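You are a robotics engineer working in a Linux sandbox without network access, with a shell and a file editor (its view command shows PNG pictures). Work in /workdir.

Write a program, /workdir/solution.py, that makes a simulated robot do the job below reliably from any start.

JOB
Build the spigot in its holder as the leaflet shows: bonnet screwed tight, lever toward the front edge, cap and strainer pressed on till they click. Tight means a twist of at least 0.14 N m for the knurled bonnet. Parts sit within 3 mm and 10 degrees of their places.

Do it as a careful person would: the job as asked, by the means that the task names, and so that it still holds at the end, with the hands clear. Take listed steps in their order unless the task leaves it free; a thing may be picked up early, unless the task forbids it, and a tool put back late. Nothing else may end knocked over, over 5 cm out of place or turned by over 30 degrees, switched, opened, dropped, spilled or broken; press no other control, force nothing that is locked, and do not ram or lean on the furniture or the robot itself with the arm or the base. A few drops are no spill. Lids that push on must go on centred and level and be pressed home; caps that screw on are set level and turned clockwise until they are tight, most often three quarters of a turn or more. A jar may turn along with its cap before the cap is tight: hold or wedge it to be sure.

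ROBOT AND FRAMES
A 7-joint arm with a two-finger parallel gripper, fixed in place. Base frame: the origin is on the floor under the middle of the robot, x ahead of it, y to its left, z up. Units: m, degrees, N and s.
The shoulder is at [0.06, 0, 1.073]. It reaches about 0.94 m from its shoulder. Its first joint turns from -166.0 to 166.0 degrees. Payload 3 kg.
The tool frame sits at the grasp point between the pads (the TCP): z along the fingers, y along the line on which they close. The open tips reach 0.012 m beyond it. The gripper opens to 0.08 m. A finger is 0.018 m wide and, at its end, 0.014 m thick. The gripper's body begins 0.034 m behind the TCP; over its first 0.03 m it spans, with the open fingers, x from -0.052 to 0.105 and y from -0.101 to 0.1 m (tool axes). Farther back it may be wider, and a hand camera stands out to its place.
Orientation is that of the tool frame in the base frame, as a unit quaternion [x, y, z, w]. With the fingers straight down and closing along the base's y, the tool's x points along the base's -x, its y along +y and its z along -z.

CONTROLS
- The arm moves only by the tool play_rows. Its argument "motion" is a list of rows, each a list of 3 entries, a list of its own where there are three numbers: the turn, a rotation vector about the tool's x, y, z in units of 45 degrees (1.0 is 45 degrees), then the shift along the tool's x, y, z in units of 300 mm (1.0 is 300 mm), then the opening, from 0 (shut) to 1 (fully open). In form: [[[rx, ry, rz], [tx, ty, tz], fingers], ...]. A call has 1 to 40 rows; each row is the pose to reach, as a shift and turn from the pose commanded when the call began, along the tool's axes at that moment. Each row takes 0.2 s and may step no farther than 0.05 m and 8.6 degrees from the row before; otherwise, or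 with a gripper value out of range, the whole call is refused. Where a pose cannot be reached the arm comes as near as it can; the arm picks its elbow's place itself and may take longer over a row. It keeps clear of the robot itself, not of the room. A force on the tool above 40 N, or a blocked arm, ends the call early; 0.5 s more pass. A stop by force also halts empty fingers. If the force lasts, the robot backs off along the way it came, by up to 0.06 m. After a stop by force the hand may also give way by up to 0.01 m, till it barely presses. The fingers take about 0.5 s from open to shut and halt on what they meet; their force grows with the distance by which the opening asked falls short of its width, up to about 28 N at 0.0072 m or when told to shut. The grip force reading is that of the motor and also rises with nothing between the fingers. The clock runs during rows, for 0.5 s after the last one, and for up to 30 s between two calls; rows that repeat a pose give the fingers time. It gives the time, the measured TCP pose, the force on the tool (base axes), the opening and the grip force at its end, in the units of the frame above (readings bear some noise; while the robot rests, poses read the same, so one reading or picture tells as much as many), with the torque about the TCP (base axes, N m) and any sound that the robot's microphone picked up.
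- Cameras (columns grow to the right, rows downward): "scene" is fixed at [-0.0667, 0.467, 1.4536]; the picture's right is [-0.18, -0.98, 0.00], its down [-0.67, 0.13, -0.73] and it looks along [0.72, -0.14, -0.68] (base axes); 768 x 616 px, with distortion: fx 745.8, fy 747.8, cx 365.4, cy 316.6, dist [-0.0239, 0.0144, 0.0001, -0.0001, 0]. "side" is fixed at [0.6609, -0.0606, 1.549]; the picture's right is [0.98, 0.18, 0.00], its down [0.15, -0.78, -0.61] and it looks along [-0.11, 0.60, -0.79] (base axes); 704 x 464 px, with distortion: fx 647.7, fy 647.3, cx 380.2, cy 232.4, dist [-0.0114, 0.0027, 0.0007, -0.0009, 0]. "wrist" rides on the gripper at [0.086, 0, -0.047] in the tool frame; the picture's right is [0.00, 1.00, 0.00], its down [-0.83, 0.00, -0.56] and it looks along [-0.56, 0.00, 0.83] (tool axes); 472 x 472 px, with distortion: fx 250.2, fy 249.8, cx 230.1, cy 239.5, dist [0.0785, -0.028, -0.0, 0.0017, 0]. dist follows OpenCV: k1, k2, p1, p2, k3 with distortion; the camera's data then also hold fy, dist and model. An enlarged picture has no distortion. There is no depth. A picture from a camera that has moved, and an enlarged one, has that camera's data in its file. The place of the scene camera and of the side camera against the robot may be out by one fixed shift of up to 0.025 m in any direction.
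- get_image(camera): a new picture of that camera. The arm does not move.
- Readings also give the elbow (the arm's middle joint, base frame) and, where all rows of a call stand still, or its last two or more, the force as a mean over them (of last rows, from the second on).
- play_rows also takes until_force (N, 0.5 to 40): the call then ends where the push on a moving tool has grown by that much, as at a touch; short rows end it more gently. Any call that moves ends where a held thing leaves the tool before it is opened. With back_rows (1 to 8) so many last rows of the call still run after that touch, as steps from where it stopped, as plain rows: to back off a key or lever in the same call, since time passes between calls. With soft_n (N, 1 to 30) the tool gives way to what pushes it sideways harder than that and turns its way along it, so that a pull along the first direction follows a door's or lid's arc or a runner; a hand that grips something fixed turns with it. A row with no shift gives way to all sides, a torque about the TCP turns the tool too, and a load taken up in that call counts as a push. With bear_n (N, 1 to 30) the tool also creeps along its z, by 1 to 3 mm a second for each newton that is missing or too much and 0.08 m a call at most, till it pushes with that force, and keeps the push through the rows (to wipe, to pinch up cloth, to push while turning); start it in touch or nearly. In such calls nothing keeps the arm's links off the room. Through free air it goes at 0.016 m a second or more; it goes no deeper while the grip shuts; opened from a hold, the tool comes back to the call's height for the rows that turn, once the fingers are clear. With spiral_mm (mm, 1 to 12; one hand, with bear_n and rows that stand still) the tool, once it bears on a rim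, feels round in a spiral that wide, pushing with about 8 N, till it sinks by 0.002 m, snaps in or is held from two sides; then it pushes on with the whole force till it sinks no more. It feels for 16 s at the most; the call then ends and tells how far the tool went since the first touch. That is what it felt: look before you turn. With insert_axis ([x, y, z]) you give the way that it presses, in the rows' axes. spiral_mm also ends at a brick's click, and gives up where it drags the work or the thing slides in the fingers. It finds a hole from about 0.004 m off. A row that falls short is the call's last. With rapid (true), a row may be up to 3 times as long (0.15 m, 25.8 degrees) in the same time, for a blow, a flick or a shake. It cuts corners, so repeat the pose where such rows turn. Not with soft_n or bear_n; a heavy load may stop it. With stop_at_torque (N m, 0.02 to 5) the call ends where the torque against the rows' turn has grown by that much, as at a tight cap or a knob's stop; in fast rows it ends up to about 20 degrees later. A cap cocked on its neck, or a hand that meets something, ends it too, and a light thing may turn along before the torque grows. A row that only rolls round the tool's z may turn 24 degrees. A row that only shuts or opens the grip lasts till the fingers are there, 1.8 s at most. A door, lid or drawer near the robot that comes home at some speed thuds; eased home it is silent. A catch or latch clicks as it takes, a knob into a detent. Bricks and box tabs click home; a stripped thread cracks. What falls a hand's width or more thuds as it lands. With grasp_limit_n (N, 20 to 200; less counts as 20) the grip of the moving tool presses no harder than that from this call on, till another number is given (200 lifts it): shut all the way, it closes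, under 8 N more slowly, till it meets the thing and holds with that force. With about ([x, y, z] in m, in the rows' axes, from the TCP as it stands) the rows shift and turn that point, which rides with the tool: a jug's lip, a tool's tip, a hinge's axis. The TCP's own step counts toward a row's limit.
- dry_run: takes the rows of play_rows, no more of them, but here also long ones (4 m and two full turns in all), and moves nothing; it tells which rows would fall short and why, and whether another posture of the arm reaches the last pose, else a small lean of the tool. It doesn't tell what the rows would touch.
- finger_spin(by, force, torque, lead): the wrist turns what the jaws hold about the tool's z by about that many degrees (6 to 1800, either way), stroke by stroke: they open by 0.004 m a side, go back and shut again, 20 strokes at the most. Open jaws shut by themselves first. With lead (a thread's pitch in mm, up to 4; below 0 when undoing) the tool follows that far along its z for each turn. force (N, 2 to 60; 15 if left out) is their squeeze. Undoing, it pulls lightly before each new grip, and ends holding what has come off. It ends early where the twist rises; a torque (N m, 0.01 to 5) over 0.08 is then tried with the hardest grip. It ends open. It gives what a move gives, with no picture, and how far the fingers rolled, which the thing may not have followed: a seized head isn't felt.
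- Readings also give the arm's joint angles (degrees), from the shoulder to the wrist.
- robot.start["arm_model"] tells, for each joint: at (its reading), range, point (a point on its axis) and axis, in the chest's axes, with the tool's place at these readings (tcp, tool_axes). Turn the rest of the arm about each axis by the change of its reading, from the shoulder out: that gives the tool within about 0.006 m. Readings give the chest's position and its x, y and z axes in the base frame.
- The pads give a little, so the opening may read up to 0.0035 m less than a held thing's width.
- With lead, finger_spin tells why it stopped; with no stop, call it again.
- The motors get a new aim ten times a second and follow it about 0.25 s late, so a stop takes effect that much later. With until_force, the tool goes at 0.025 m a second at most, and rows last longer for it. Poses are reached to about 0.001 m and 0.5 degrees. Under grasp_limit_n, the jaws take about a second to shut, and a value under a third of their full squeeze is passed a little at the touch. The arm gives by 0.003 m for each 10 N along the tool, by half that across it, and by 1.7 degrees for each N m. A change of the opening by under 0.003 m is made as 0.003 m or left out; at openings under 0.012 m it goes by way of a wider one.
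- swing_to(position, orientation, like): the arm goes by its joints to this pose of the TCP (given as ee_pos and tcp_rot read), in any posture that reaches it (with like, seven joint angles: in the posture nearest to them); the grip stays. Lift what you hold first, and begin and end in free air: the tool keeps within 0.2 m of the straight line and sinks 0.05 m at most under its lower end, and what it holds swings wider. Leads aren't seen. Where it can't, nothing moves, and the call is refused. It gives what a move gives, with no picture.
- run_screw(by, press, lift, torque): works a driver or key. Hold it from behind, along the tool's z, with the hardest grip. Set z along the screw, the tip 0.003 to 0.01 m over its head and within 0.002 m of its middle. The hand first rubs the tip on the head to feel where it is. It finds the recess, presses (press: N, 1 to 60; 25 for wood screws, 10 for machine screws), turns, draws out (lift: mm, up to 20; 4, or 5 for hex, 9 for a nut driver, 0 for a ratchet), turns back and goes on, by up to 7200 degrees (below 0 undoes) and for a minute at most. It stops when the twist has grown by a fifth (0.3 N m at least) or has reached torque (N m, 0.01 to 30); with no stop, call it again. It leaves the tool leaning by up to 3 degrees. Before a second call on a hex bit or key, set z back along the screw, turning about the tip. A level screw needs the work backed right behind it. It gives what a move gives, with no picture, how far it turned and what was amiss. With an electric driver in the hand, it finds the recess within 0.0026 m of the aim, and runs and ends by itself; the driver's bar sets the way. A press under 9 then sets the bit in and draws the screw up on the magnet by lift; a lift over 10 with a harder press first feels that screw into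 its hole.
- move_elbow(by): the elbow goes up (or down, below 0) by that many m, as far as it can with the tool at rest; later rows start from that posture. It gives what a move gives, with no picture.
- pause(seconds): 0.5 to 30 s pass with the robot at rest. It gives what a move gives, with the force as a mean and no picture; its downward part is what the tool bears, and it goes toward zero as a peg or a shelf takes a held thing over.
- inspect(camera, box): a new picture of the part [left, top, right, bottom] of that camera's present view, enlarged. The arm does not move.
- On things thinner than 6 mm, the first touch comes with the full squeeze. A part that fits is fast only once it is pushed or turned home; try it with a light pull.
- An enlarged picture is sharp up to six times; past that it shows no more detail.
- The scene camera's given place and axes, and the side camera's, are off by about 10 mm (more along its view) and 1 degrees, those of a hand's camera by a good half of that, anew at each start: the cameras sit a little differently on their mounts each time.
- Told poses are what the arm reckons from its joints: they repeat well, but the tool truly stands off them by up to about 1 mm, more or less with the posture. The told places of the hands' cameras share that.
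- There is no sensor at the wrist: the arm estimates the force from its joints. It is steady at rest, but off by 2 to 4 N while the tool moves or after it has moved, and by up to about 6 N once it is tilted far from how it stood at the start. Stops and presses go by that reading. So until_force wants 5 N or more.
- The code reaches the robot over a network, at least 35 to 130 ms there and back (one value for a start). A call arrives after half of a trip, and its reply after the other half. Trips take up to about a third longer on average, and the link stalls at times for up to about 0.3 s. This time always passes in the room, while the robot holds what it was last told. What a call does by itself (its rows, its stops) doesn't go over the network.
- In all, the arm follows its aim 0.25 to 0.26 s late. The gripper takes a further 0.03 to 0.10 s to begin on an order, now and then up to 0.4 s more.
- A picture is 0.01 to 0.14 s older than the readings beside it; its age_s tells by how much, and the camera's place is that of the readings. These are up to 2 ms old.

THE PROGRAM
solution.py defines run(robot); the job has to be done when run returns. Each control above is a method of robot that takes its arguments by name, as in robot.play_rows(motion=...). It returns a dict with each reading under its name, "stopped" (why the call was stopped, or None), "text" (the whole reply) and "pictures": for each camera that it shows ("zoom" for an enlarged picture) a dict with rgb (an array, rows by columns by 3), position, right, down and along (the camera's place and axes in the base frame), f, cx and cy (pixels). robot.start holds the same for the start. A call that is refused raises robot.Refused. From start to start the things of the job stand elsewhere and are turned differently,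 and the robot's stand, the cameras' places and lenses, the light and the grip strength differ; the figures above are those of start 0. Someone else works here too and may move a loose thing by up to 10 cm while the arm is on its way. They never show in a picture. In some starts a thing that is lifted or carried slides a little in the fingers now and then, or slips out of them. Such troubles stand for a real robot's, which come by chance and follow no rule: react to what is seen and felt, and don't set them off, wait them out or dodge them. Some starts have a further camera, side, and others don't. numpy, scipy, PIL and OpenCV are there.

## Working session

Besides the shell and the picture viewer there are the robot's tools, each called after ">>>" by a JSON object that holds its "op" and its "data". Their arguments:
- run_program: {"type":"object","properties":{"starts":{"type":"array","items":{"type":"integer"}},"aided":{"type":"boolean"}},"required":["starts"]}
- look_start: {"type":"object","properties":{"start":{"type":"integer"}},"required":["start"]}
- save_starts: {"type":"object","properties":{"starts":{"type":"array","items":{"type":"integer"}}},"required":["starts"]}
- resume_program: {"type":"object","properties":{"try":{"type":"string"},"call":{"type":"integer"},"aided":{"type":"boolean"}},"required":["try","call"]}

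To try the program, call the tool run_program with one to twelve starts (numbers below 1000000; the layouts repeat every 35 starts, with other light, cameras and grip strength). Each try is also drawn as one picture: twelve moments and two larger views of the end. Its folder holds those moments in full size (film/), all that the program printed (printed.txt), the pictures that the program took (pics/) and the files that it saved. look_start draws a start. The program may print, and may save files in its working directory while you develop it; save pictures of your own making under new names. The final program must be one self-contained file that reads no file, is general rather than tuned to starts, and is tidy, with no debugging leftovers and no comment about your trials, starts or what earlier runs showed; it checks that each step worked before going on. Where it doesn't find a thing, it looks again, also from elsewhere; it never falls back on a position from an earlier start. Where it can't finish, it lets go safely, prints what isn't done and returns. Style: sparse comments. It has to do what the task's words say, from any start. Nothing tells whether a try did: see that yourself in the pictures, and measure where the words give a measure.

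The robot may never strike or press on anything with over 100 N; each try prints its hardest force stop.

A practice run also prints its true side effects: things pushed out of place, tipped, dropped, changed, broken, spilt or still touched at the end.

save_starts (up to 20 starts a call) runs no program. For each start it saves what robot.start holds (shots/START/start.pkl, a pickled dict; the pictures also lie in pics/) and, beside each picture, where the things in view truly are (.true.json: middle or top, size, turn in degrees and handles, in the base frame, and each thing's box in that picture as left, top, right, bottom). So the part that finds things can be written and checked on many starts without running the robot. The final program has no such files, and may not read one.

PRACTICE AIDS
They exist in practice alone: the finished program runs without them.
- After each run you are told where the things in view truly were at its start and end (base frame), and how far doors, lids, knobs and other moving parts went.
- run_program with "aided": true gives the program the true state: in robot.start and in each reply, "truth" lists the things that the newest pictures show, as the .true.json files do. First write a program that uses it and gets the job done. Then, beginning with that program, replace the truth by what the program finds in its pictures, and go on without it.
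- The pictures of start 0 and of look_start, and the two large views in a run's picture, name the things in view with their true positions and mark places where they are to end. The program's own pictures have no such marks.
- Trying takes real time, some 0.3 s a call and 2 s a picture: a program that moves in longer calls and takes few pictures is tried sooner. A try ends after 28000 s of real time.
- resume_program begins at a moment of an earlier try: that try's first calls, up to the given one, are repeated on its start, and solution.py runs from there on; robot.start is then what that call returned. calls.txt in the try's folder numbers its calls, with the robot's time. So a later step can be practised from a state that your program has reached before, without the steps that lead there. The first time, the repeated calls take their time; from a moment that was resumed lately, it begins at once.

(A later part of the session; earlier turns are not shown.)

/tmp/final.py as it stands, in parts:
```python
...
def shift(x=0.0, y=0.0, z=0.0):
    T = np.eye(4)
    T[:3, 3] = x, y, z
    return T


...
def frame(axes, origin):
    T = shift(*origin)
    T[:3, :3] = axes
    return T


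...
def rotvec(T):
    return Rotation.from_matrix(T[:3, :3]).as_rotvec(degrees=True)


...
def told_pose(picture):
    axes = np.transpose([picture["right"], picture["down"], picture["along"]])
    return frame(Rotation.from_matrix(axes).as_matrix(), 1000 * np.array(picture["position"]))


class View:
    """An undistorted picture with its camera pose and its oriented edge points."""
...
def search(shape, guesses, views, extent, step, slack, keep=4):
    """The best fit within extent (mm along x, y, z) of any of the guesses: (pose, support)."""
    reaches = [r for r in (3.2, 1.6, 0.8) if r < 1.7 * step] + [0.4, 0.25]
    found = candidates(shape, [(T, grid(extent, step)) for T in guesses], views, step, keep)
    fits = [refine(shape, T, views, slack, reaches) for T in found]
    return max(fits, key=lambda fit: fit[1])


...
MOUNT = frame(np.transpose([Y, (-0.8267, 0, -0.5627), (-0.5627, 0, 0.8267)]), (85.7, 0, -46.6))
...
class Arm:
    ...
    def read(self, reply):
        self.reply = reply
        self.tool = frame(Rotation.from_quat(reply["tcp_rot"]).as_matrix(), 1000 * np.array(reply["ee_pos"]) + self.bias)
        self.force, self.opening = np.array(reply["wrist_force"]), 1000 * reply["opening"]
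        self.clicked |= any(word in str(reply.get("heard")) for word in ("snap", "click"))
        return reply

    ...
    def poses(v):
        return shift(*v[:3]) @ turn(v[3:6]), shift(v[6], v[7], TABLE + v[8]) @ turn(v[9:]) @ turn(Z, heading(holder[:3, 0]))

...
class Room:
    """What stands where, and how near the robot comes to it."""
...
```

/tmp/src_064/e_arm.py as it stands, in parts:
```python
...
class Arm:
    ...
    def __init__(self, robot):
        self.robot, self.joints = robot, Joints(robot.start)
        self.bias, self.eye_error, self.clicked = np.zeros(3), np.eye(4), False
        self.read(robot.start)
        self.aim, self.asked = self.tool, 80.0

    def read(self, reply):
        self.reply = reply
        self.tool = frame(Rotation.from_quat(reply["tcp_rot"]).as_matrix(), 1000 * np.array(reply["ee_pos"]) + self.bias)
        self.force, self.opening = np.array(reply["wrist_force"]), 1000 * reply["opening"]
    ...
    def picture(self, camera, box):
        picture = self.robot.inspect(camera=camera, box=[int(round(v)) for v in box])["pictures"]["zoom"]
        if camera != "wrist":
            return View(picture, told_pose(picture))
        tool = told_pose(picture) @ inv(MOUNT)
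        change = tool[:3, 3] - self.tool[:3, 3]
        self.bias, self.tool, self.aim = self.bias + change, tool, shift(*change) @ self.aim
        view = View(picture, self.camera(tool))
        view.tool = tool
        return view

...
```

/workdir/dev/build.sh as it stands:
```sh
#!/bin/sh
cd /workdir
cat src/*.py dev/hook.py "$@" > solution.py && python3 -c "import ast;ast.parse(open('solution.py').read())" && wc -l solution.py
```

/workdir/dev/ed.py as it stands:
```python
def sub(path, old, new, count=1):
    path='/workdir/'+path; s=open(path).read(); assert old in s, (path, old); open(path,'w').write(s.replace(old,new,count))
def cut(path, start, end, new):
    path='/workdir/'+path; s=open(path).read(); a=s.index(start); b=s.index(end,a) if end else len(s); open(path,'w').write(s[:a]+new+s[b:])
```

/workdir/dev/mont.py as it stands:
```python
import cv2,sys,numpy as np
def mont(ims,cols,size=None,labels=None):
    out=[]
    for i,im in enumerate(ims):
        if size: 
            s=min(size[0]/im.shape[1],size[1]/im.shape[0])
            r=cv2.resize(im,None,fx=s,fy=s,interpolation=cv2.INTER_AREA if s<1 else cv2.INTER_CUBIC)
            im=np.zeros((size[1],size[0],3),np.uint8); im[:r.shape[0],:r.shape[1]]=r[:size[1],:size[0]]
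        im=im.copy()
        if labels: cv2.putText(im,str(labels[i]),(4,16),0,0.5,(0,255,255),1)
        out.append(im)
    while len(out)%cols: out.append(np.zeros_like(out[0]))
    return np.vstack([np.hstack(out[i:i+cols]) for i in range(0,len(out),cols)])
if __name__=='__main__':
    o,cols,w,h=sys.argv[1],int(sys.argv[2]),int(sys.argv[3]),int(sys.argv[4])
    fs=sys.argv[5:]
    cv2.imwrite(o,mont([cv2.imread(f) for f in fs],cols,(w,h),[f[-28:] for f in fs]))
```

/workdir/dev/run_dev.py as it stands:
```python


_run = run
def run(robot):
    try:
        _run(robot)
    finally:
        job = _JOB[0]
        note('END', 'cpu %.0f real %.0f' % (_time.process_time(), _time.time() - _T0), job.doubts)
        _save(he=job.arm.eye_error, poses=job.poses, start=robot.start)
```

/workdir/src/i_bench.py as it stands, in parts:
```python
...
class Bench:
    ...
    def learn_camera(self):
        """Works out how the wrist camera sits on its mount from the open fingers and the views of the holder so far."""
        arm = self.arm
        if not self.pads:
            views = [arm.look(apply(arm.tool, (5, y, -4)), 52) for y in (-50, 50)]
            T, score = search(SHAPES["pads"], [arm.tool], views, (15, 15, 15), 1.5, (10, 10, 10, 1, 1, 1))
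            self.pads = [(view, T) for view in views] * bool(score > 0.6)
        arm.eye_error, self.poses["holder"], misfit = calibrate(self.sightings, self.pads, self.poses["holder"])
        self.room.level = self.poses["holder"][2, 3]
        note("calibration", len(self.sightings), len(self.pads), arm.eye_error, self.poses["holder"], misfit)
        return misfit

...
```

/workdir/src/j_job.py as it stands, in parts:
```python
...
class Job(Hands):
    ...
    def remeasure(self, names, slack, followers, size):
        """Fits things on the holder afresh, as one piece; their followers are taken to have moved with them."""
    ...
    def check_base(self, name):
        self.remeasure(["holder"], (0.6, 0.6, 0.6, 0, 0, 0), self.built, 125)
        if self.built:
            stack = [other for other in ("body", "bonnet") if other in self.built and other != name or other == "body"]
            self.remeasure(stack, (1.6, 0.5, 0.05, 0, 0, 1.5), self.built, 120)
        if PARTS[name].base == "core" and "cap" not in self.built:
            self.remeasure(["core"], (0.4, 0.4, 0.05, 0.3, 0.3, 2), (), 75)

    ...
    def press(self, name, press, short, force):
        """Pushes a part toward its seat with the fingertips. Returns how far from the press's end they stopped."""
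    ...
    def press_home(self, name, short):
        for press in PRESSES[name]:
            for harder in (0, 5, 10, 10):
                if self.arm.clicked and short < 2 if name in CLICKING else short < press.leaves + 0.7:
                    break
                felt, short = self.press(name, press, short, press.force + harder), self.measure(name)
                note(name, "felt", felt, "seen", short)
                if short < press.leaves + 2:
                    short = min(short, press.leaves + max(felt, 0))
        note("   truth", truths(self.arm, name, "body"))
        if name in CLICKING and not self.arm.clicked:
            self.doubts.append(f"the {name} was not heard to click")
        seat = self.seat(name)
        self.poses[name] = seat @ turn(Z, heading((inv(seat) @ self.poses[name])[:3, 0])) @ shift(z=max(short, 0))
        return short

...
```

View /workdir/v/m1.png

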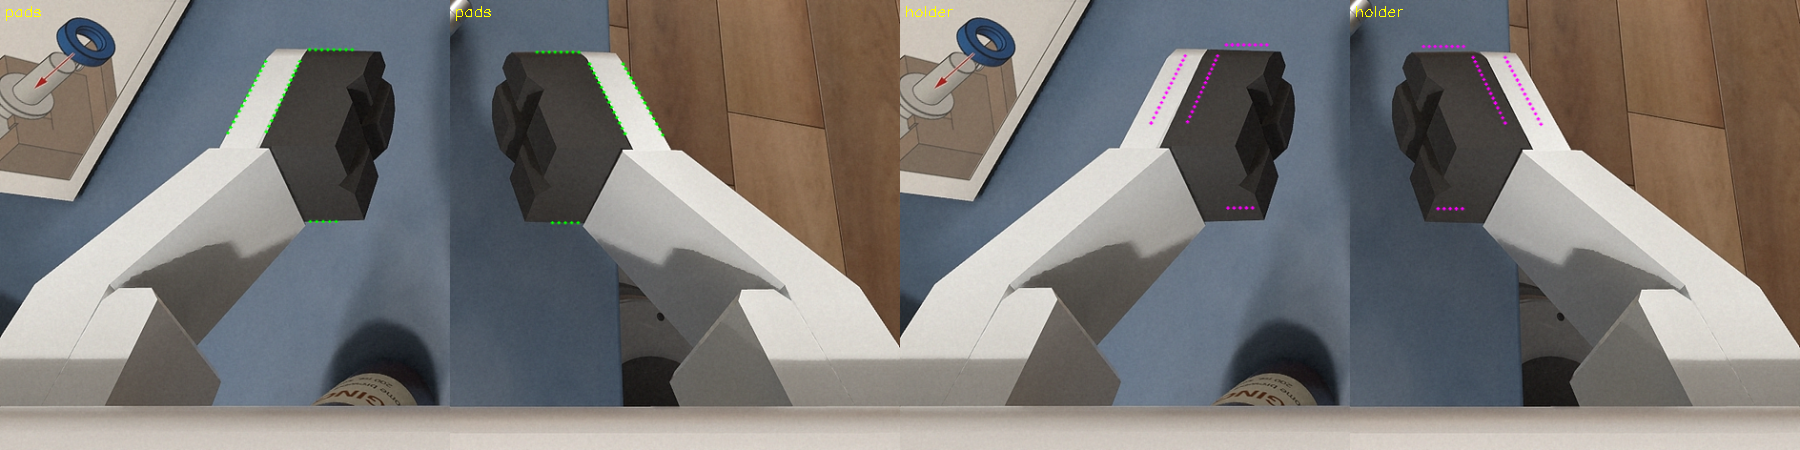

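```bash
cd /workdir && export OMP_NUM_THREADS=1; cat > dev/t68.py <<'E'
exec(open('dev/lib.py').read())
np.set_printoptions(suppress=True)
def f(T): return np.r_[T[:3,3],rotvec(T)].round(2)
for d in sorted(glob.glob('runs/064_*'))+sorted(glob.glob('runs/060_*')):
    L=pickle.load(open(d+'/log.pkl','rb')); s=L['start']; w=s['pictures']['wrist']
    tool=frame(Rotation.from_quat(s['tcp_rot']).as_matrix(),1000*np.array(s['ee_pos']))
    M=inv(tool)@told_pose(w)
    c=[l for l in open(d+'/notes.txt') if 'calibration' in l]
    print(d[5:],f(inv(MOUNT)@M),'f',round(w['f'],1),round(w['cx'],1),round(w['cy'],1),np.round(w['dist'][:2],3),w['rgb'].shape[:2],'e',f(L['he'])[:3],c[-1].split()[-1], c[-1].split('[')[2][:22])
E
python3 dev/t68.py
```

```text
064_start70 [-0.52  0.43  0.78 -0.05  0.09  0.03] f 250.2 230.1 239.5 [ 0.078 -0.028] (472, 472) e [-0.36 -1.9  -5.31] 0.62 595.2 473.6 739.7 | z 
064_start71 [ 1.   -0.2   0.11  0.03 -0.02  0.04] f 250.2 230.1 239.5 [ 0.078 -0.028] (472, 472) e [-1.09  0.68 -5.05] 1.02 434.91 556.28 739.49 |
064_start72 [-0.92  0.08  0.73  0.05  0.02  0.12] f 250.2 230.1 239.5 [ 0.078 -0.028] (472, 472) e [ 1.78 -1.76  4.82] 0.78 386.11 454.13 740.56 |
064_start73 [-0.7   0.19  0.61  0.   -0.06 -0.01] f 250.2 230.1 239.5 [ 0.078 -0.028] (472, 472) e [-0.05  2.7  -7.68] 0.85 436.04 603.95 739.28 |
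064_start75 [ 0.1   0.47  0.56 -0.04 -0.    0.05] f 250.2 230.1 239.5 [ 0.078 -0.028] (472, 472) e [1.71 2.79 8.34] 0.71 536.75 504.97 739.43 |
064_start76 [-1.4  -0.    0.36 -0.04  0.03  0.02] f 250.2 230.1 239.5 [ 0.078 -0.028] (472, 472) e [-3.78  4.87 -0.2 ] 0.62 523.6 402.3 739.6 | z 
064_start77 [ 0.94  0.04  6.68  0.03  0.01 -0.1 ] f 250.2 230.1 239.5 [ 0.078 -0.028] (472, 472) e [ -2.09   0.18 -18.41] 4.63 385.88 555.90 737.75 |
064_start78 [ 0.57 -0.77 -0.64  0.01  0.06 -0.13] f 250.2 230.1 239.5 [ 0.078 -0.028] (472, 472) e [ 0.73 -4.48 -8.79] 1.06 532.81 506.78 739.97 |
064_start79 [ 1.   -0.36 -0.36  0.11  0.01  0.05] f 250.2 230.1 239.5 [ 0.078 -0.028] (472, 472) e [ 2.04  2.8  -4.19] 0.59 484.03 505.92 739.82 |
064_start80 [-0.9  -0.72 -0.37  0.01 -0.03  0.11] f 250.2 230.1 239.5 [ 0.078 -0.028] (472, 472) e [ 1.87 -2.19  4.2 ] 0.70 699.5 84.3 739.8 | z -
064_start81 [ 0.63  0.49  0.34  0.06  0.04 -0.12] f 250.2 230.1 239.5 [ 0.078 -0.028] (472, 472) e [ 2.02 -2.15 -2.83] 0.83 486.56 505.06 738.75 |
064_start82 [-0.45 -0.83 -0.56  0.1  -0.03  0.  ] f 250.2 230.1 239.5 [ 0.078 -0.028] (472, 472) e [ 2.02  3.32 -9.27] 0.78 484.30 503.57 739.79 |
060_start20 [-0.13 -1.29 -0.61  0.09  0.01 -0.1 ] f 250.2 230.1 239.5 [ 0.078 -0.028] (472, 472) e [3.88 3.22 9.9 ] 0.75 433.43 555.05 739.26 |
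060_start34 [ 0.5  -1.22 -0.34  0.05  0.   -0.02] f 250.2 230.1 239.5 [ 0.078 -0.028] (472, 472) e [-3.48  4.81  6.57] 0.75 534.30 504.68 739.91 |
060_start39 [-1.1  -1.22 -0.34 -0.02 -0.02  0.01] f 250.2 230.1 239.5 [ 0.078 -0.028] (472, 472) e [0.63 1.76 4.14] 0.78 770.3 84.1 739.6 | z -
060_start49 [ 0.8  -0.05 -0.28 -0.    0.04 -0.  ] f 250.2 230.1 239.5 [ 0.078 -0.028] (472, 472) e [-0.59  3.06 -3.56] 0.60 234.66 706.07 739.50 |
060_start52 [ 0.1   0.63  0.67 -0.02  0.09  0.06] f 250.2 230.1 239.5 [ 0.078 -0.028] (472, 472) e [ 0.03  2.46 -1.49] 0.70 586.42 505.48 739.47 |
060_start55 [-1.48 -0.3   0.27 -0.05 -0.02 -0.1 ] f 250.2 230.1 239.5 [ 0.078 -0.028] (472, 472) e [3.45 0.7  1.84] 0.75 435.94 553.87 739.80 |
060_start57 [ 0.74  0.52  0.83  0.    0.04 -0.09] f 250.2 230.1 239.5 [ 0.078 -0.028] (472, 472) e [-0.86  4.53 -1.39] 0.64 771.7 -55.2 739.4 | z 
060_start58 [-0.7  -0.75 -0.15  0.01 -0.08  0.04] f 250.2 230.1 239.5 [ 0.078 -0.028] (472, 472) e [-0.4  -1.72 -1.36] 0.93 384.36 553.26 739.43 |
060_start60 [ 0.8   0.3   0.09  0.03 -0.03  0.02] f 250.2 230.1 239.5 [ 0.078 -0.028] (472, 472) e [ 0.21  5.18 -9.47] 0.69 436.09 605.35 739.80 |
060_start62 [ 1.   -1.03 -0.09  0.03 -0.02  0.04] f 250.2 230.1 239.5 [ 0.078 -0.028] (472, 472) e [-3.02 -0.77  1.79] 0.58 522.7 262.3 739.3 | z 
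060_start65 [-1.16 -0.92  1.54  0.03 -0.02 -0.04] f 250.2 230.1 239.5 [ 0.078 -0.028] (472, 472) e [  0.48  -0.08 -15.17] 1.10 534.05 454.13 738.69 |
060_start66 [-1.19 -0.31 -0.08  0.05  0.11  0.06] f 250.2 230.1 239.5 [ 0.078 -0.028] (472, 472) e [  1.2   -1.76 -14.68] 0.63 434.86 603.80 739.71 |
```

```bash
cd /workdir && ls runs/064_start77/pics | head; cat runs/064_start77/pics/$(ls runs/064_start77/pics | grep json | tail -1); grep -ln "bias" dev/*.py dev/old/* 2>/dev/null | head; ls shots | wc -l; export OMP_NUM_THREADS=1; cat > dev/t69.py <<'E'
exec(open('dev/lib.py').read())
np.set_printoptions(suppress=True)
def f(T): return np.r_[T[:3,3],rotvec(T)].round(2)
A=[]
for d in sorted(glob.glob('shots/*/start.pkl'))+sorted(glob.glob('runs/0[3-6]*/log.pkl')):
    s=pickle.load(open(d,'rb')); s=s.get('start',s)
    if 'tcp_rot' not in s or 'wrist' not in s.get('pictures',{}): continue
    w=s['pictures']['wrist']
    tool=frame(Rotation.from_quat(s['tcp_rot']).as_matrix(),1000*np.array(s['ee_pos']))
    A.append(tuple(f(inv(MOUNT)@inv(tool)@told_pose(w))))
A=np.array(sorted(set(A),key=lambda a:a[2])); print(len(A),A.mean(0),A.std(0)); print(A[:4]); print(A[-8:])
E
timeout 500 python3 dev/t69.py
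```

```text
000_scene.json
000_scene.png
000_side.json
000_side.png
000_wrist.json
000_wrist.png
005_zoom.json
005_zoom.png
006_zoom.json
006_zoom.png
{"position": [0.4136, 0.5698, 0.9702], "right": [0.4937, -0.8697, 0.004], "down": [-0.858, -0.4862, 0.165], "along": [-0.1416, -0.0848, -0.9863], "f": 766.3, "cx": 238.1, "cy": 232.9, "age_s": 0.05}dev/hook.py
35
57 [ 0.0445614  -0.23824561  0.17982456  0.03        0.00403509  0.00070175] [0.81467477 0.6112114  0.99379742 0.05214689 0.06318615 0.06406848]
[[-0.3  -0.88 -0.84  0.14  0.08  0.07]
 [ 0.57 -0.77 -0.64  0.01  0.06 -0.13]
 [ 0.   -0.79 -0.63  0.14  0.13  0.02]
 [-0.13 -1.29 -0.61  0.09  0.01 -0.1 ]]
[[ 0.1   0.63  0.67 -0.02  0.09  0.06]
 [-0.92  0.08  0.73  0.05  0.02  0.12]
 [-0.52  0.43  0.78 -0.05  0.09  0.03]
 [ 0.74  0.52  0.83  0.    0.04 -0.09]
 [-0.6   0.74  0.87 -0.03 -0.08 -0.03]
 [ 0.3   0.79  0.98  0.01 -0.02  0.02]
 [-1.16 -0.92  1.54  0.03 -0.02 -0.04]
 [ 0.94  0.04  6.68  0.03  0.01 -0.1 ]]
```

```bash
cd /workdir && cat > dev/run_i1.py <<'E'


def run(robot):
    np.set_printoptions(suppress=True)
    def f(T): return np.r_[T[:3,3],rotvec(T)].round(2)
    def show(r):
        p = robot.inspect(camera="wrist", box=[200,200,280,280])
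        for q in r, p:
            if 'ee_pos' not in q: continue
            tool = frame(Rotation.from_quat(q['tcp_rot']).as_matrix(), 1000*np.array(q['ee_pos']))
            cam = told_pose(p['pictures']['zoom'])
            print('cam', f(inv(MOUNT)@inv(tool)@cam)[:3], 'base', ((cam@inv(MOUNT))-tool)[:3,3].round(2), end=' | ')
        print()
    for k in range(16):
        s = 1 if k < 8 else -1
        r = robot.play_rows(motion=[[[0,0,-s*0.5],[0,0,0],1]]*3 if k % 4 else [[[0,0,0],[0.02*s,0,0],1]]*3)
        show(r)
E
dev/build.sh dev/run_i1.py
```

```text
2303 solution.py
```

>>> {"op": "resume_program", "data": {"try": "064_start77", "call": 3}}

```text
start 77: the program ran to its end; ended at 26 s after 32 calls; force stops 0; side effects: none; picture: runs/065_start77/film.png
truly, at the start (base frame, m): spigot body middle [0.256, 0.46, 0.758], turned -36.0 degrees; valve liner middle [0.206, 0.544, 0.755], turned -84.0 degrees; valve core middle [0.352, 0.427, 0.773], turned 18.0 degrees; stem seal middle [0.509, 0.672, 0.755], turned -7.0 degrees; spigot lever middle [0.434, 0.411, 0.746], turned 122.0 degrees; shank gasket middle [0.502, 0.618, 0.762], turned -97.0 degrees; knurled bonnet middle [0.332, 0.61, 0.75], turned 169.0 degrees; stem cap middle [0.56, 0.479, 0.748], turned -7.0 degrees; mesh strainer middle [0.499, 0.56, 0.757], turned 159.0 degrees; gift bottle middle [0.073, 0.465, 0.812], turned -25.0 degrees; gift bottle middle [0.073, 0.55, 0.812], turned 0.0 degrees; gift bottle middle [0.073, 0.635, 0.812], turned 25.0 degrees; carrying handle middle [-0.095, 0.426, 0.761], turned 90.0 degrees; handle rest middle [-0.095, 0.425, 0.749], turned 0.0 degrees; carrier base middle [-0.095, 0.545, 0.746], turned 0.0 degrees
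truly, at the end (base frame, m): spigot body middle [0.256, 0.46, 0.758], turned -36.0 degrees; valve liner middle [0.206, 0.544, 0.755], turned -84.0 degrees; valve core middle [0.352, 0.427, 0.773], turned 18.0 degrees; stem seal middle [0.509, 0.672, 0.755], turned -7.0 degrees; spigot lever middle [0.434, 0.411, 0.746], turned 122.0 degrees; shank gasket middle [0.502, 0.618, 0.762], turned -97.0 degrees; knurled bonnet middle [0.332, 0.61, 0.75], turned 169.0 degrees; stem cap middle [0.56, 0.479, 0.748], turned -7.0 degrees; mesh strainer middle [0.499, 0.56, 0.757], turned 159.0 degrees; gift bottle middle [0.073, 0.55, 0.812], turned 0.0 degrees; gift bottle middle [0.073, 0.465, 0.812], turned -25.0 degrees; gift bottle middle [0.073, 0.635, 0.812], turned 25.0 degrees; carrying handle middle [-0.095, 0.426, 0.761], turned 90.0 degrees; parts rest middle [0.502, 0.617, 0.748], turned -7.0 degrees; spigot leaflet middle [0.359, 0.88, 0.873], turned -9.0 degrees; carrier base middle [-0.095, 0.545, 0.746], turned 0.0 degrees
cam [-0.55  0.25  6.63] base [ 2.33  0.85 -6.17] | 
cam [-0.88 -0.38  6.48] base [ 2.99 -0.07 -5.81] | 
cam [-0.79 -0.2   6.36] base [ 3.31 -1.44 -5.27] | 
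cam [-0.59 -0.64  6.17] base [ 4.09 -1.88 -4.23] | 
cam [-0.79 -0.62  6.04] base [ 4.05 -1.68 -4.36] | 
cam [-0.43 -1.1   6.06] base [ 4.84 -1.76 -3.25] | 
cam [-0.23 -1.18  6.02] base [ 5.53 -1.34 -2.34] | 
cam [ 0.68 -1.03  6.02] base [ 6.05 -0.3  -1.03] | 
cam [ 0.1  -1.19  5.88] base [ 5.74 -0.56 -1.29] | 
cam [-0.28 -1.12  5.96] base [ 5.43 -1.43 -2.27] | 
cam [-0.77 -0.95  6.09] base [ 4.76 -1.84 -3.57] | 
cam [-1.15 -0.58  6.19] base [ 3.88 -1.74 -4.66] | 
cam [-0.79 -0.61  6.01] base [ 3.98 -1.76 -4.23] | 
cam [-0.74 -0.41  6.25] base [ 3.36 -1.29 -5.11] | 
cam [-0.76 -0.31  6.56] base [ 3.01 -0.18 -5.89] | 
cam [-0.98 -0.    6.65] base [ 2.48  1.2  -6.08] |
```

```bash
cd /workdir && python3 - <<'E'
exec(open('dev/ed.py').read())
sub('src/e_arm.py',"""        self.aim, self.asked = self.tool, 80.0
""","""        self.aim, self.asked = self.tool, 80.0
        # The tool's readings wander by a millimetre; a larger offset of the camera's told place is real.
        offset = (inv(self.tool @ MOUNT) @ told_pose(robot.start["pictures"]["wrist"]))[:3, 3]
        self.told_mount = MOUNT @ shift(*offset * (abs(offset) > 1.8))
""")
sub('src/e_arm.py',"tool = told_pose(picture) @ inv(MOUNT)","tool = told_pose(picture) @ inv(self.told_mount)")
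sub('src/i_bench.py',"views, (15, 15, 15), 1.5,","views, (24, 24, 24), 1.5,")
sub('src/j_job.py',"self.remeasure(stack, (1.6, 0.5, 0.05, 0, 0, 1.5), self.built, 120)","self.remeasure(stack, (2.8, 0.5, 0.05, 0, 0, 1.5), self.built, 120)")
E
W=175 dev/n.sh 064_start75 "DONE cap" "DONE gasket" | head -75; python3 dev/sv.py 5 330 064_start72 152:156,159:163,164,165
```

```text
c378 DONE cap
c378 gasket plan lean 15 roll -50 G [-16.5 15.7 0.0 | z 0.966 0.259 -0.000 yaw -75.0] 6.10
c380    stayed 0.79 [0.1, 0.3, -0.5] moved 0.79 [0.1, 0.3, -0.5]
c380 gasket lies [689.7 524.7 761.2 | z 0.999 -0.041 0.007 yaw -2.2] 0.79 change [0.10 0.33 -0.49 | 0.3 0.0 -0.0] #159
c380 gasket plan lean 15 roll -50 G [-16.5 15.7 0.0 | z 0.966 0.259 -0.000 yaw -75.0] 6.10
c383    stayed 0.82 [-0.2, -0.8, -0.2] moved 0.82 [-0.2, -0.8, -0.2]
c383 gasket lies [689.5 523.8 761.4 | z 0.999 -0.032 -0.003 yaw 178.2] 0.84 change [-0.20 -0.84 -0.17 | -0.5 0.6 -0.0] #160
c387 in hand [17.3 0.3 12.2 | z 0.013 -1.000 0.013 yaw 3.6] 0.82 change [-1.4, -0.1, 0.4] [-0.0, 0.1, 1.2] open 5.80 31.10 #161
c387 gasket set down at [-160.0 -145.0 15.6 | z 0.862 -0.508 0.000 yaw -120.5] settles [-160.0 -145.0 15.6 | z 0.862 -0.508 0.000 yaw -120.5]
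c391 in hand [18.6 0.4 11.9 | z 0.014 -1.000 0.016 yaw 4.2] 0.81 change [1.3, 0.1, -0.3] [-0.2, -0.0, 0.1] open 5.80 31.00 #162
c391 gasket set down at [-160.0 -145.0 15.6 | z 0.861 -0.509 0.000 yaw -120.5] settles [-160.0 -145.0 15.6 | z 0.861 -0.509 0.000 yaw -120.5]
c393 in hand [18.6 0.4 11.9 | z 0.013 -1.000 0.017 yaw 4.3] 0.78 change [-0.0, 0.0, 0.0] [-0.0, -0.0, -0.0] open 5.80 30.60 #163
c394    STOP row 8 [-0.3, -1.1, 1.3]
c396 AGAIN the gasket would not go in
c396 gasket plan lean 0 roll -10 G [-16.5 15.7 0.0 | z 0.966 0.259 -0.000 yaw -75.0] 6.10
c398    stayed 0.69 [0.7, -2.5, 0.7] moved 0.79 [1.7, -5.9, 0.7]
c398 gasket lies [373.5 355.1 754.6 | z 0.860 -0.510 0.001 yaw -120.4] 0.79 change [1.74 -5.87 0.67 | -0.1 -0.1 0.0] #164
c398 gasket plan lean 0 roll -10 G [-16.5 15.7 0.0 | z 0.966 0.259 -0.000 yaw -75.0] 6.10
c401    stayed 0.87 [-0.3, 0.5, -0.0] moved 0.87 [-0.3, 0.5, -0.0]
c401 gasket lies [373.8 355.6 755.0 | z 0.864 -0.504 -0.006 yaw -121.6] 0.87 change [-0.33 0.53 -0.01 | -0.5 0.3 0.0] #165
c405 in hand [19.4 -0.2 12.3 | z -0.027 -1.000 -0.008 yaw -3.3] 0.87 change [-0.3, -0.0, 0.9] [0.7, -0.2, -1.2] open 5.80 30.50 #166
c405 gasket deliver lean 15 roll -38 drop 20.0
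c408 in hand [20.3 -0.2 11.0 | z -0.027 -1.000 -0.009 yaw -3.4] 0.86 change [0.9, 0.0, -1.3] [0.0, -0.0, 0.0] open 5.40 30.60 #167
c410    again body [-0.04 0.23 0.01 | -0.0 0.0 0.0] 0.63 #169
c412 in hand [20.4 -0.2 11.0 | z -0.026 -1.000 -0.008 yaw -3.3] 0.88 change [0.0, 0.0, -0.0] [-0.0, 0.0, 0.0] open 5.40 31.00 #170
c413    shank [0.0, -0.1, 0.4] 0.78 #171
c416 in hand [20.4 -0.2 10.9 | z -0.025 -1.000 -0.008 yaw -3.1] 0.84 change [0.0, -0.0, -0.0] [-0.0, 0.0, 0.1] open 5.40 31.20 #172
c416 gasket inserted [-0.24 0.41 19.59 | 0.3 -0.0 -0.2] [0.8, -1.5, -0.8] False
c420    again body [-2.18 -0.00 -0.00 | -0.0 0.0 0.4] 0.77 #174
c421 gasket on base [0.5 0.5 21.9 | z -0.004 -0.017 1.000 yaw -30.2] 0.71 #175
c421 gasket press lean 25 roll 36
c425    again body [0.07 -0.06 -0.00 | -0.0 -0.0 0.1] 0.74 #177
c425    dragging [-0.0, -0.9, 3.3]
c427    push -25.9 lag 0.3 [-0.6, 1.4, 0.3] [23.7, -0.3, -0.3] False
c428    push -23.7 lag 1.0 [-0.9, 1.6, 0.4] [21.9, -0.7, -0.2] False
c429    push -21.9 lag 0.7 [2.1, 0.6, 0.2] [19.1, -0.2, -0.2] False
c430    push -19.1 lag 0.4 [1.1, -0.1, 0.1] [16.3, 0.1, -0.3] False
c431    push -16.3 lag 1.2 [1.8, -0.5, 0.3] [14.6, -0.3, -0.3] False
c432    push -14.6 lag 0.8 [3.1, 0.4, 1.1] [11.7, 0.3, -0.3] False
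c433    push -11.7 lag 0.5 [3.0, -0.5, 0.7] [8.9, 0.6, -0.3] False
c434    push -8.9 lag 1.2 [2.2, 1.1, 0.4] [7.1, -0.1, -0.6] False
c435    push -7.1 lag 1.4 [4.6, 1.1, -0.1] [4.8, 0.3, -0.7] False
c436    push -4.8 lag 2.9 [6.1, 1.1, -1.2] [3.8, -0.0, -0.9] False
c437    push -3.8 lag 1.4 [4.1, 0.8, 0.6] [-0.2, 1.1, -0.2] False
c438    push 0.2 lag 3.8 [9.6, 1.5, -0.5] [-0.3, -0.2, 0.4] False
c439    push 0.3 lag 6.1 [14.2, 1.5, -0.2] [-0.5, -0.2, 0.7] False
c443    again body [-0.28 -0.29 0.00 | -0.0 -0.0 0.9] 0.66 #179
c444 gasket on base [-0.2 0.2 -0.1 | z -0.011 -0.004 1.000 yaw -30.2] 0.66 #180
c444 gasket felt -0.52 seen -0.12
c444    truth []
c444 DONE gasket
```

View /workdir/v/m1.png

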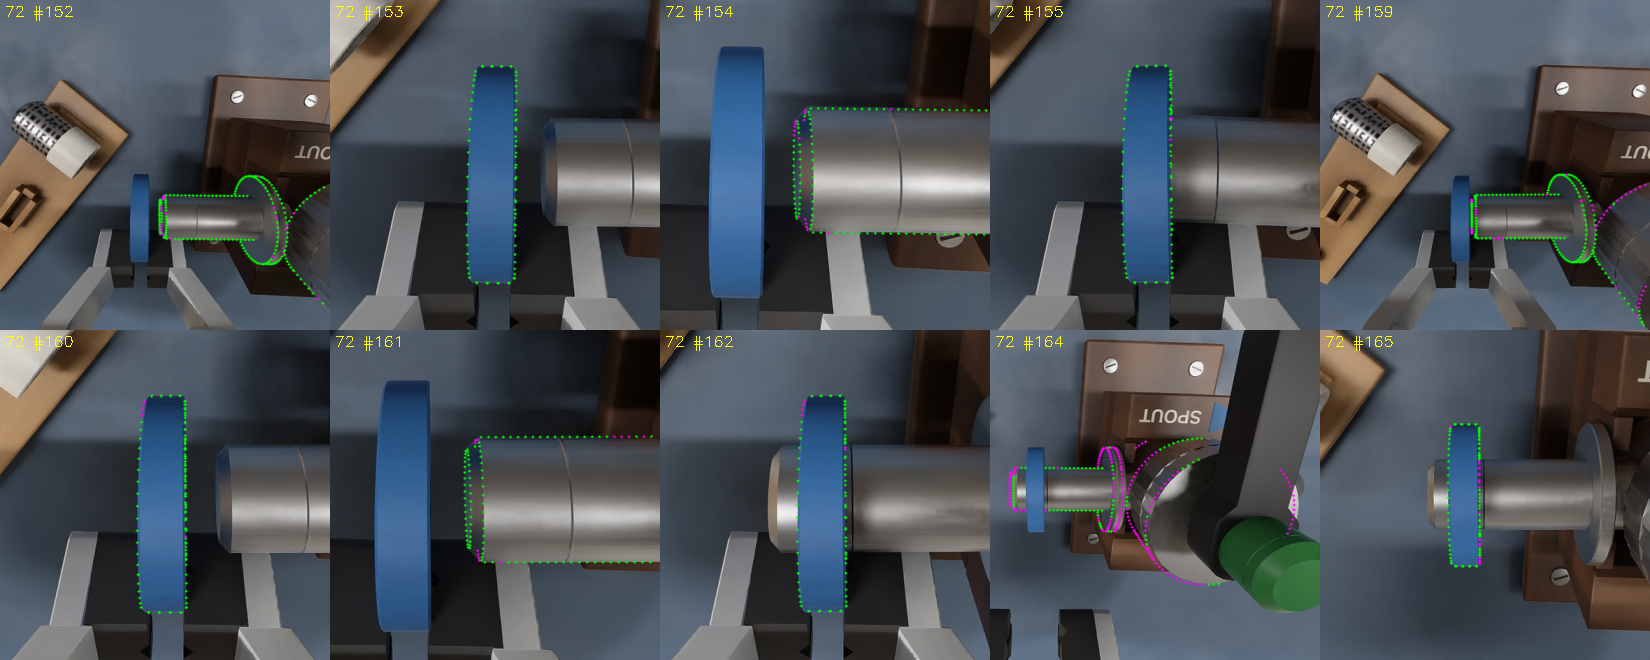

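```bash
cd /workdir && export OMP_NUM_THREADS=1; awk '{c=substr($1,2)+0} c>=118 && c<=152' runs/064_start75/notes.txt | grep -v "again holder" | cut -c1-170; cat > dev/t70.py <<'E'
exec(open('dev/lib.py').read())
np.set_printoptions(suppress=True)
import re
def f(T): return np.r_[T[:3,3],rotvec(T)].round(2)
OUT=[]
def note(*a):
    if 'again' in a[0]: OUT.append((f(a[2]),round(a[3],2)))
for run in sys.argv[1:]:
    L=pickle.load(open(f'runs/{run}/log.pkl','rb')); D=L['views']; bad=0; n=0
    built=[]
    for l in open(f'runs/{run}/notes.txt'):
        m=re.search(r'(\w+) on base',l)
        if m and m[1] not in built: built.append(m[1])
        m=re.search(r'again body \[(\S+) (\S+) \S+ \|.*\] (\S+) #(\d+)',l)
        if not m or 'gasket' not in D[int(m[4])]['poses'] and not D[int(m[4])]['held'][0]=='gasket' : continue
        if 'cap' not in built: continue
        d=D[int(m[4])]; v=View(dict(rgb=cv2.imdecode(d['png'],1),f=d['f'],cx=d['centre'][0],cy=d['centre'][1]),d['pose']); v.tool=d['tool']
        job=Job.__new__(Job); job.holding,job.held=d['held']; job.built=[b for b in built if b in d['poses']]; job.room=Room(None); job.poses=job.room.poses; job.poses.update(d['poses'])
        class A: pass
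        job.arm=A(); job.arm.opening=d['opening']; job.arm.tool=d['tool']; job.arm.look=lambda *a:v
        job.remeasure(['body','bonnet'],(2.8,0.5,0.05,0,0,1.5),job.built,120); n+=1
        if abs(OUT[-1][0][0]-float(m[1]))>0.3 or abs(OUT[-1][0][1]-float(m[2]))>0.3: print(run,m[4],m[1],m[2],m[3],'->',*OUT[-1])
    print(run,n,flush=True)
E
timeout 500 python3 dev/t70.py 064_start72 064_start70 064_start75 064_start81 064_start82
```

```text
c118    push -2.9 lag 1.8 [0.1, 0.8, 4.6] [-0.4, 0.7, 1.9] False
c119    push -1.9 lag 4.2 [0.8, 1.8, 7.4] [-0.4, 0.7, 1.8] False
c120    push -1.8 lag 6.6 [-1.4, 0.2, 11.2] [-0.4, 0.7, 1.7] False
c121    push -1.7 lag 9.0 [-1.4, 0.5, 16.1] [-0.4, 0.6, 1.6] False
c122    push -1.6 lag 11.4 [-1.0, -1.3, 19.6] [-0.4, 0.6, 1.5] False
c123    push -1.5 lag 13.8 [-1.1, -0.8, 24.6] [-0.4, 0.6, 1.4] False
c124    push -1.4 lag 16.0 [-2.4, -2.4, 28.3] [-0.2, 0.7, 1.1] False
c125    push -1.1 lag 18.5 [-1.8, -1.2, 31.3] [-0.2, 0.7, 1.1] False
c129    again body [0.10 -0.03 0.01 | -0.0 0.0 -0.0] 0.67 #51
c130 liner on base [-0.0 0.1 2.4 | z -0.006 -0.013 1.000 yaw -90.4] 0.70 #52
c130 liner felt 1.08 seen 2.36
c130 liner press lean 4 roll -43
c133    again body [-0.08 -0.04 0.01 | 0.0 0.0 -0.0] 0.66 #54
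c135    push -4.7 lag 0.4 [0.1, 1.6, -0.5] [-0.1, 0.6, 2.6] False
c136    push -2.6 lag 1.9 [-1.1, 1.0, 2.4] [-0.1, 0.5, 1.6] False
c137    push -1.6 lag 4.4 [-2.1, 0.5, 7.2] [0.1, 0.6, 1.6] False
c138    push -1.6 lag 6.8 [-2.1, 1.2, 11.5] [-0.0, 0.6, 1.5] False
c139    push -1.5 lag 9.2 [-0.1, 1.9, 14.2] [-0.0, 0.5, 1.4] False
c140    push -1.4 lag 11.7 [-1.8, -0.2, 19.8] [-0.0, 0.5, 1.4] False
c141    push -1.4 lag 14.1 [-1.6, 1.0, 22.3] [-0.0, 0.5, 1.3] False
c142    push -1.3 lag 16.5 [-3.4, -0.9, 27.9] [-0.0, 0.5, 1.2] False
c143    push -1.2 lag 18.9 [-2.8, 0.2, 30.5] [-0.0, 0.5, 1.1] False
c144    push -1.1 lag 21.4 [-2.5, -1.4, 33.8] [-0.0, 0.5, 1.1] False
c145    stopped: stopped in row 2: the force on the tool passed its limit at 40 N (the readings are from after the stop); the commanded pose is now the measured one [-1.3
c149    again body [0.09 0.32 0.01 | 0.0 -0.0 0.2] 0.64 #56
c150 liner on base [0.1 -0.0 1.6 | z -0.005 -0.003 1.000 yaw -90.4] 0.71 #57
c150 liner felt 1.50 seen 1.64
c150 liner press lean 0 roll -42
064_start72 164 -3.54 0.40 0.23 -> [-4.82  0.09 -0.01  0.   -0.   -0.22] 0.72
064_start72 167 -1.94 -0.07 0.34 -> [-4.91 -0.11 -0.01  0.   -0.   -0.22] 0.64
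064_start72 169 -1.78 -0.07 0.30 -> [-5.22 -0.14 -0.01 -0.    0.   -0.39] 0.58
064_start72 172 1.33 0.14 0.24 -> [-4.93  0.35 -0.   -0.    0.   -0.65] 0.64
064_start72 175 -3.58 0.31 0.20 -> [-4.85  0.03 -0.01 -0.    0.   -0.27] 0.65
064_start72 178 -2.41 0.77 0.23 -> [-5.12 -0.01 -0.   -0.    0.   -0.41] 0.61
064_start72 10
064_start70 10
064_start75 190 1.72 -0.14 0.40 -> [ 2.7  -0.14 -0.01  0.   -0.    0.38] 0.47
064_start75 10
064_start81 9
064_start82 9
```

```bash
cd /workdir && python3 - <<'E'
exec(open('dev/ed.py').read())
sub('src/j_job.py',"else short < press.leaves + 0.7:","else short < 2 * press.leaves + 0.7:")
E
dev/build.sh dev/run_dev.py
```

```text
2299 solution.py
```

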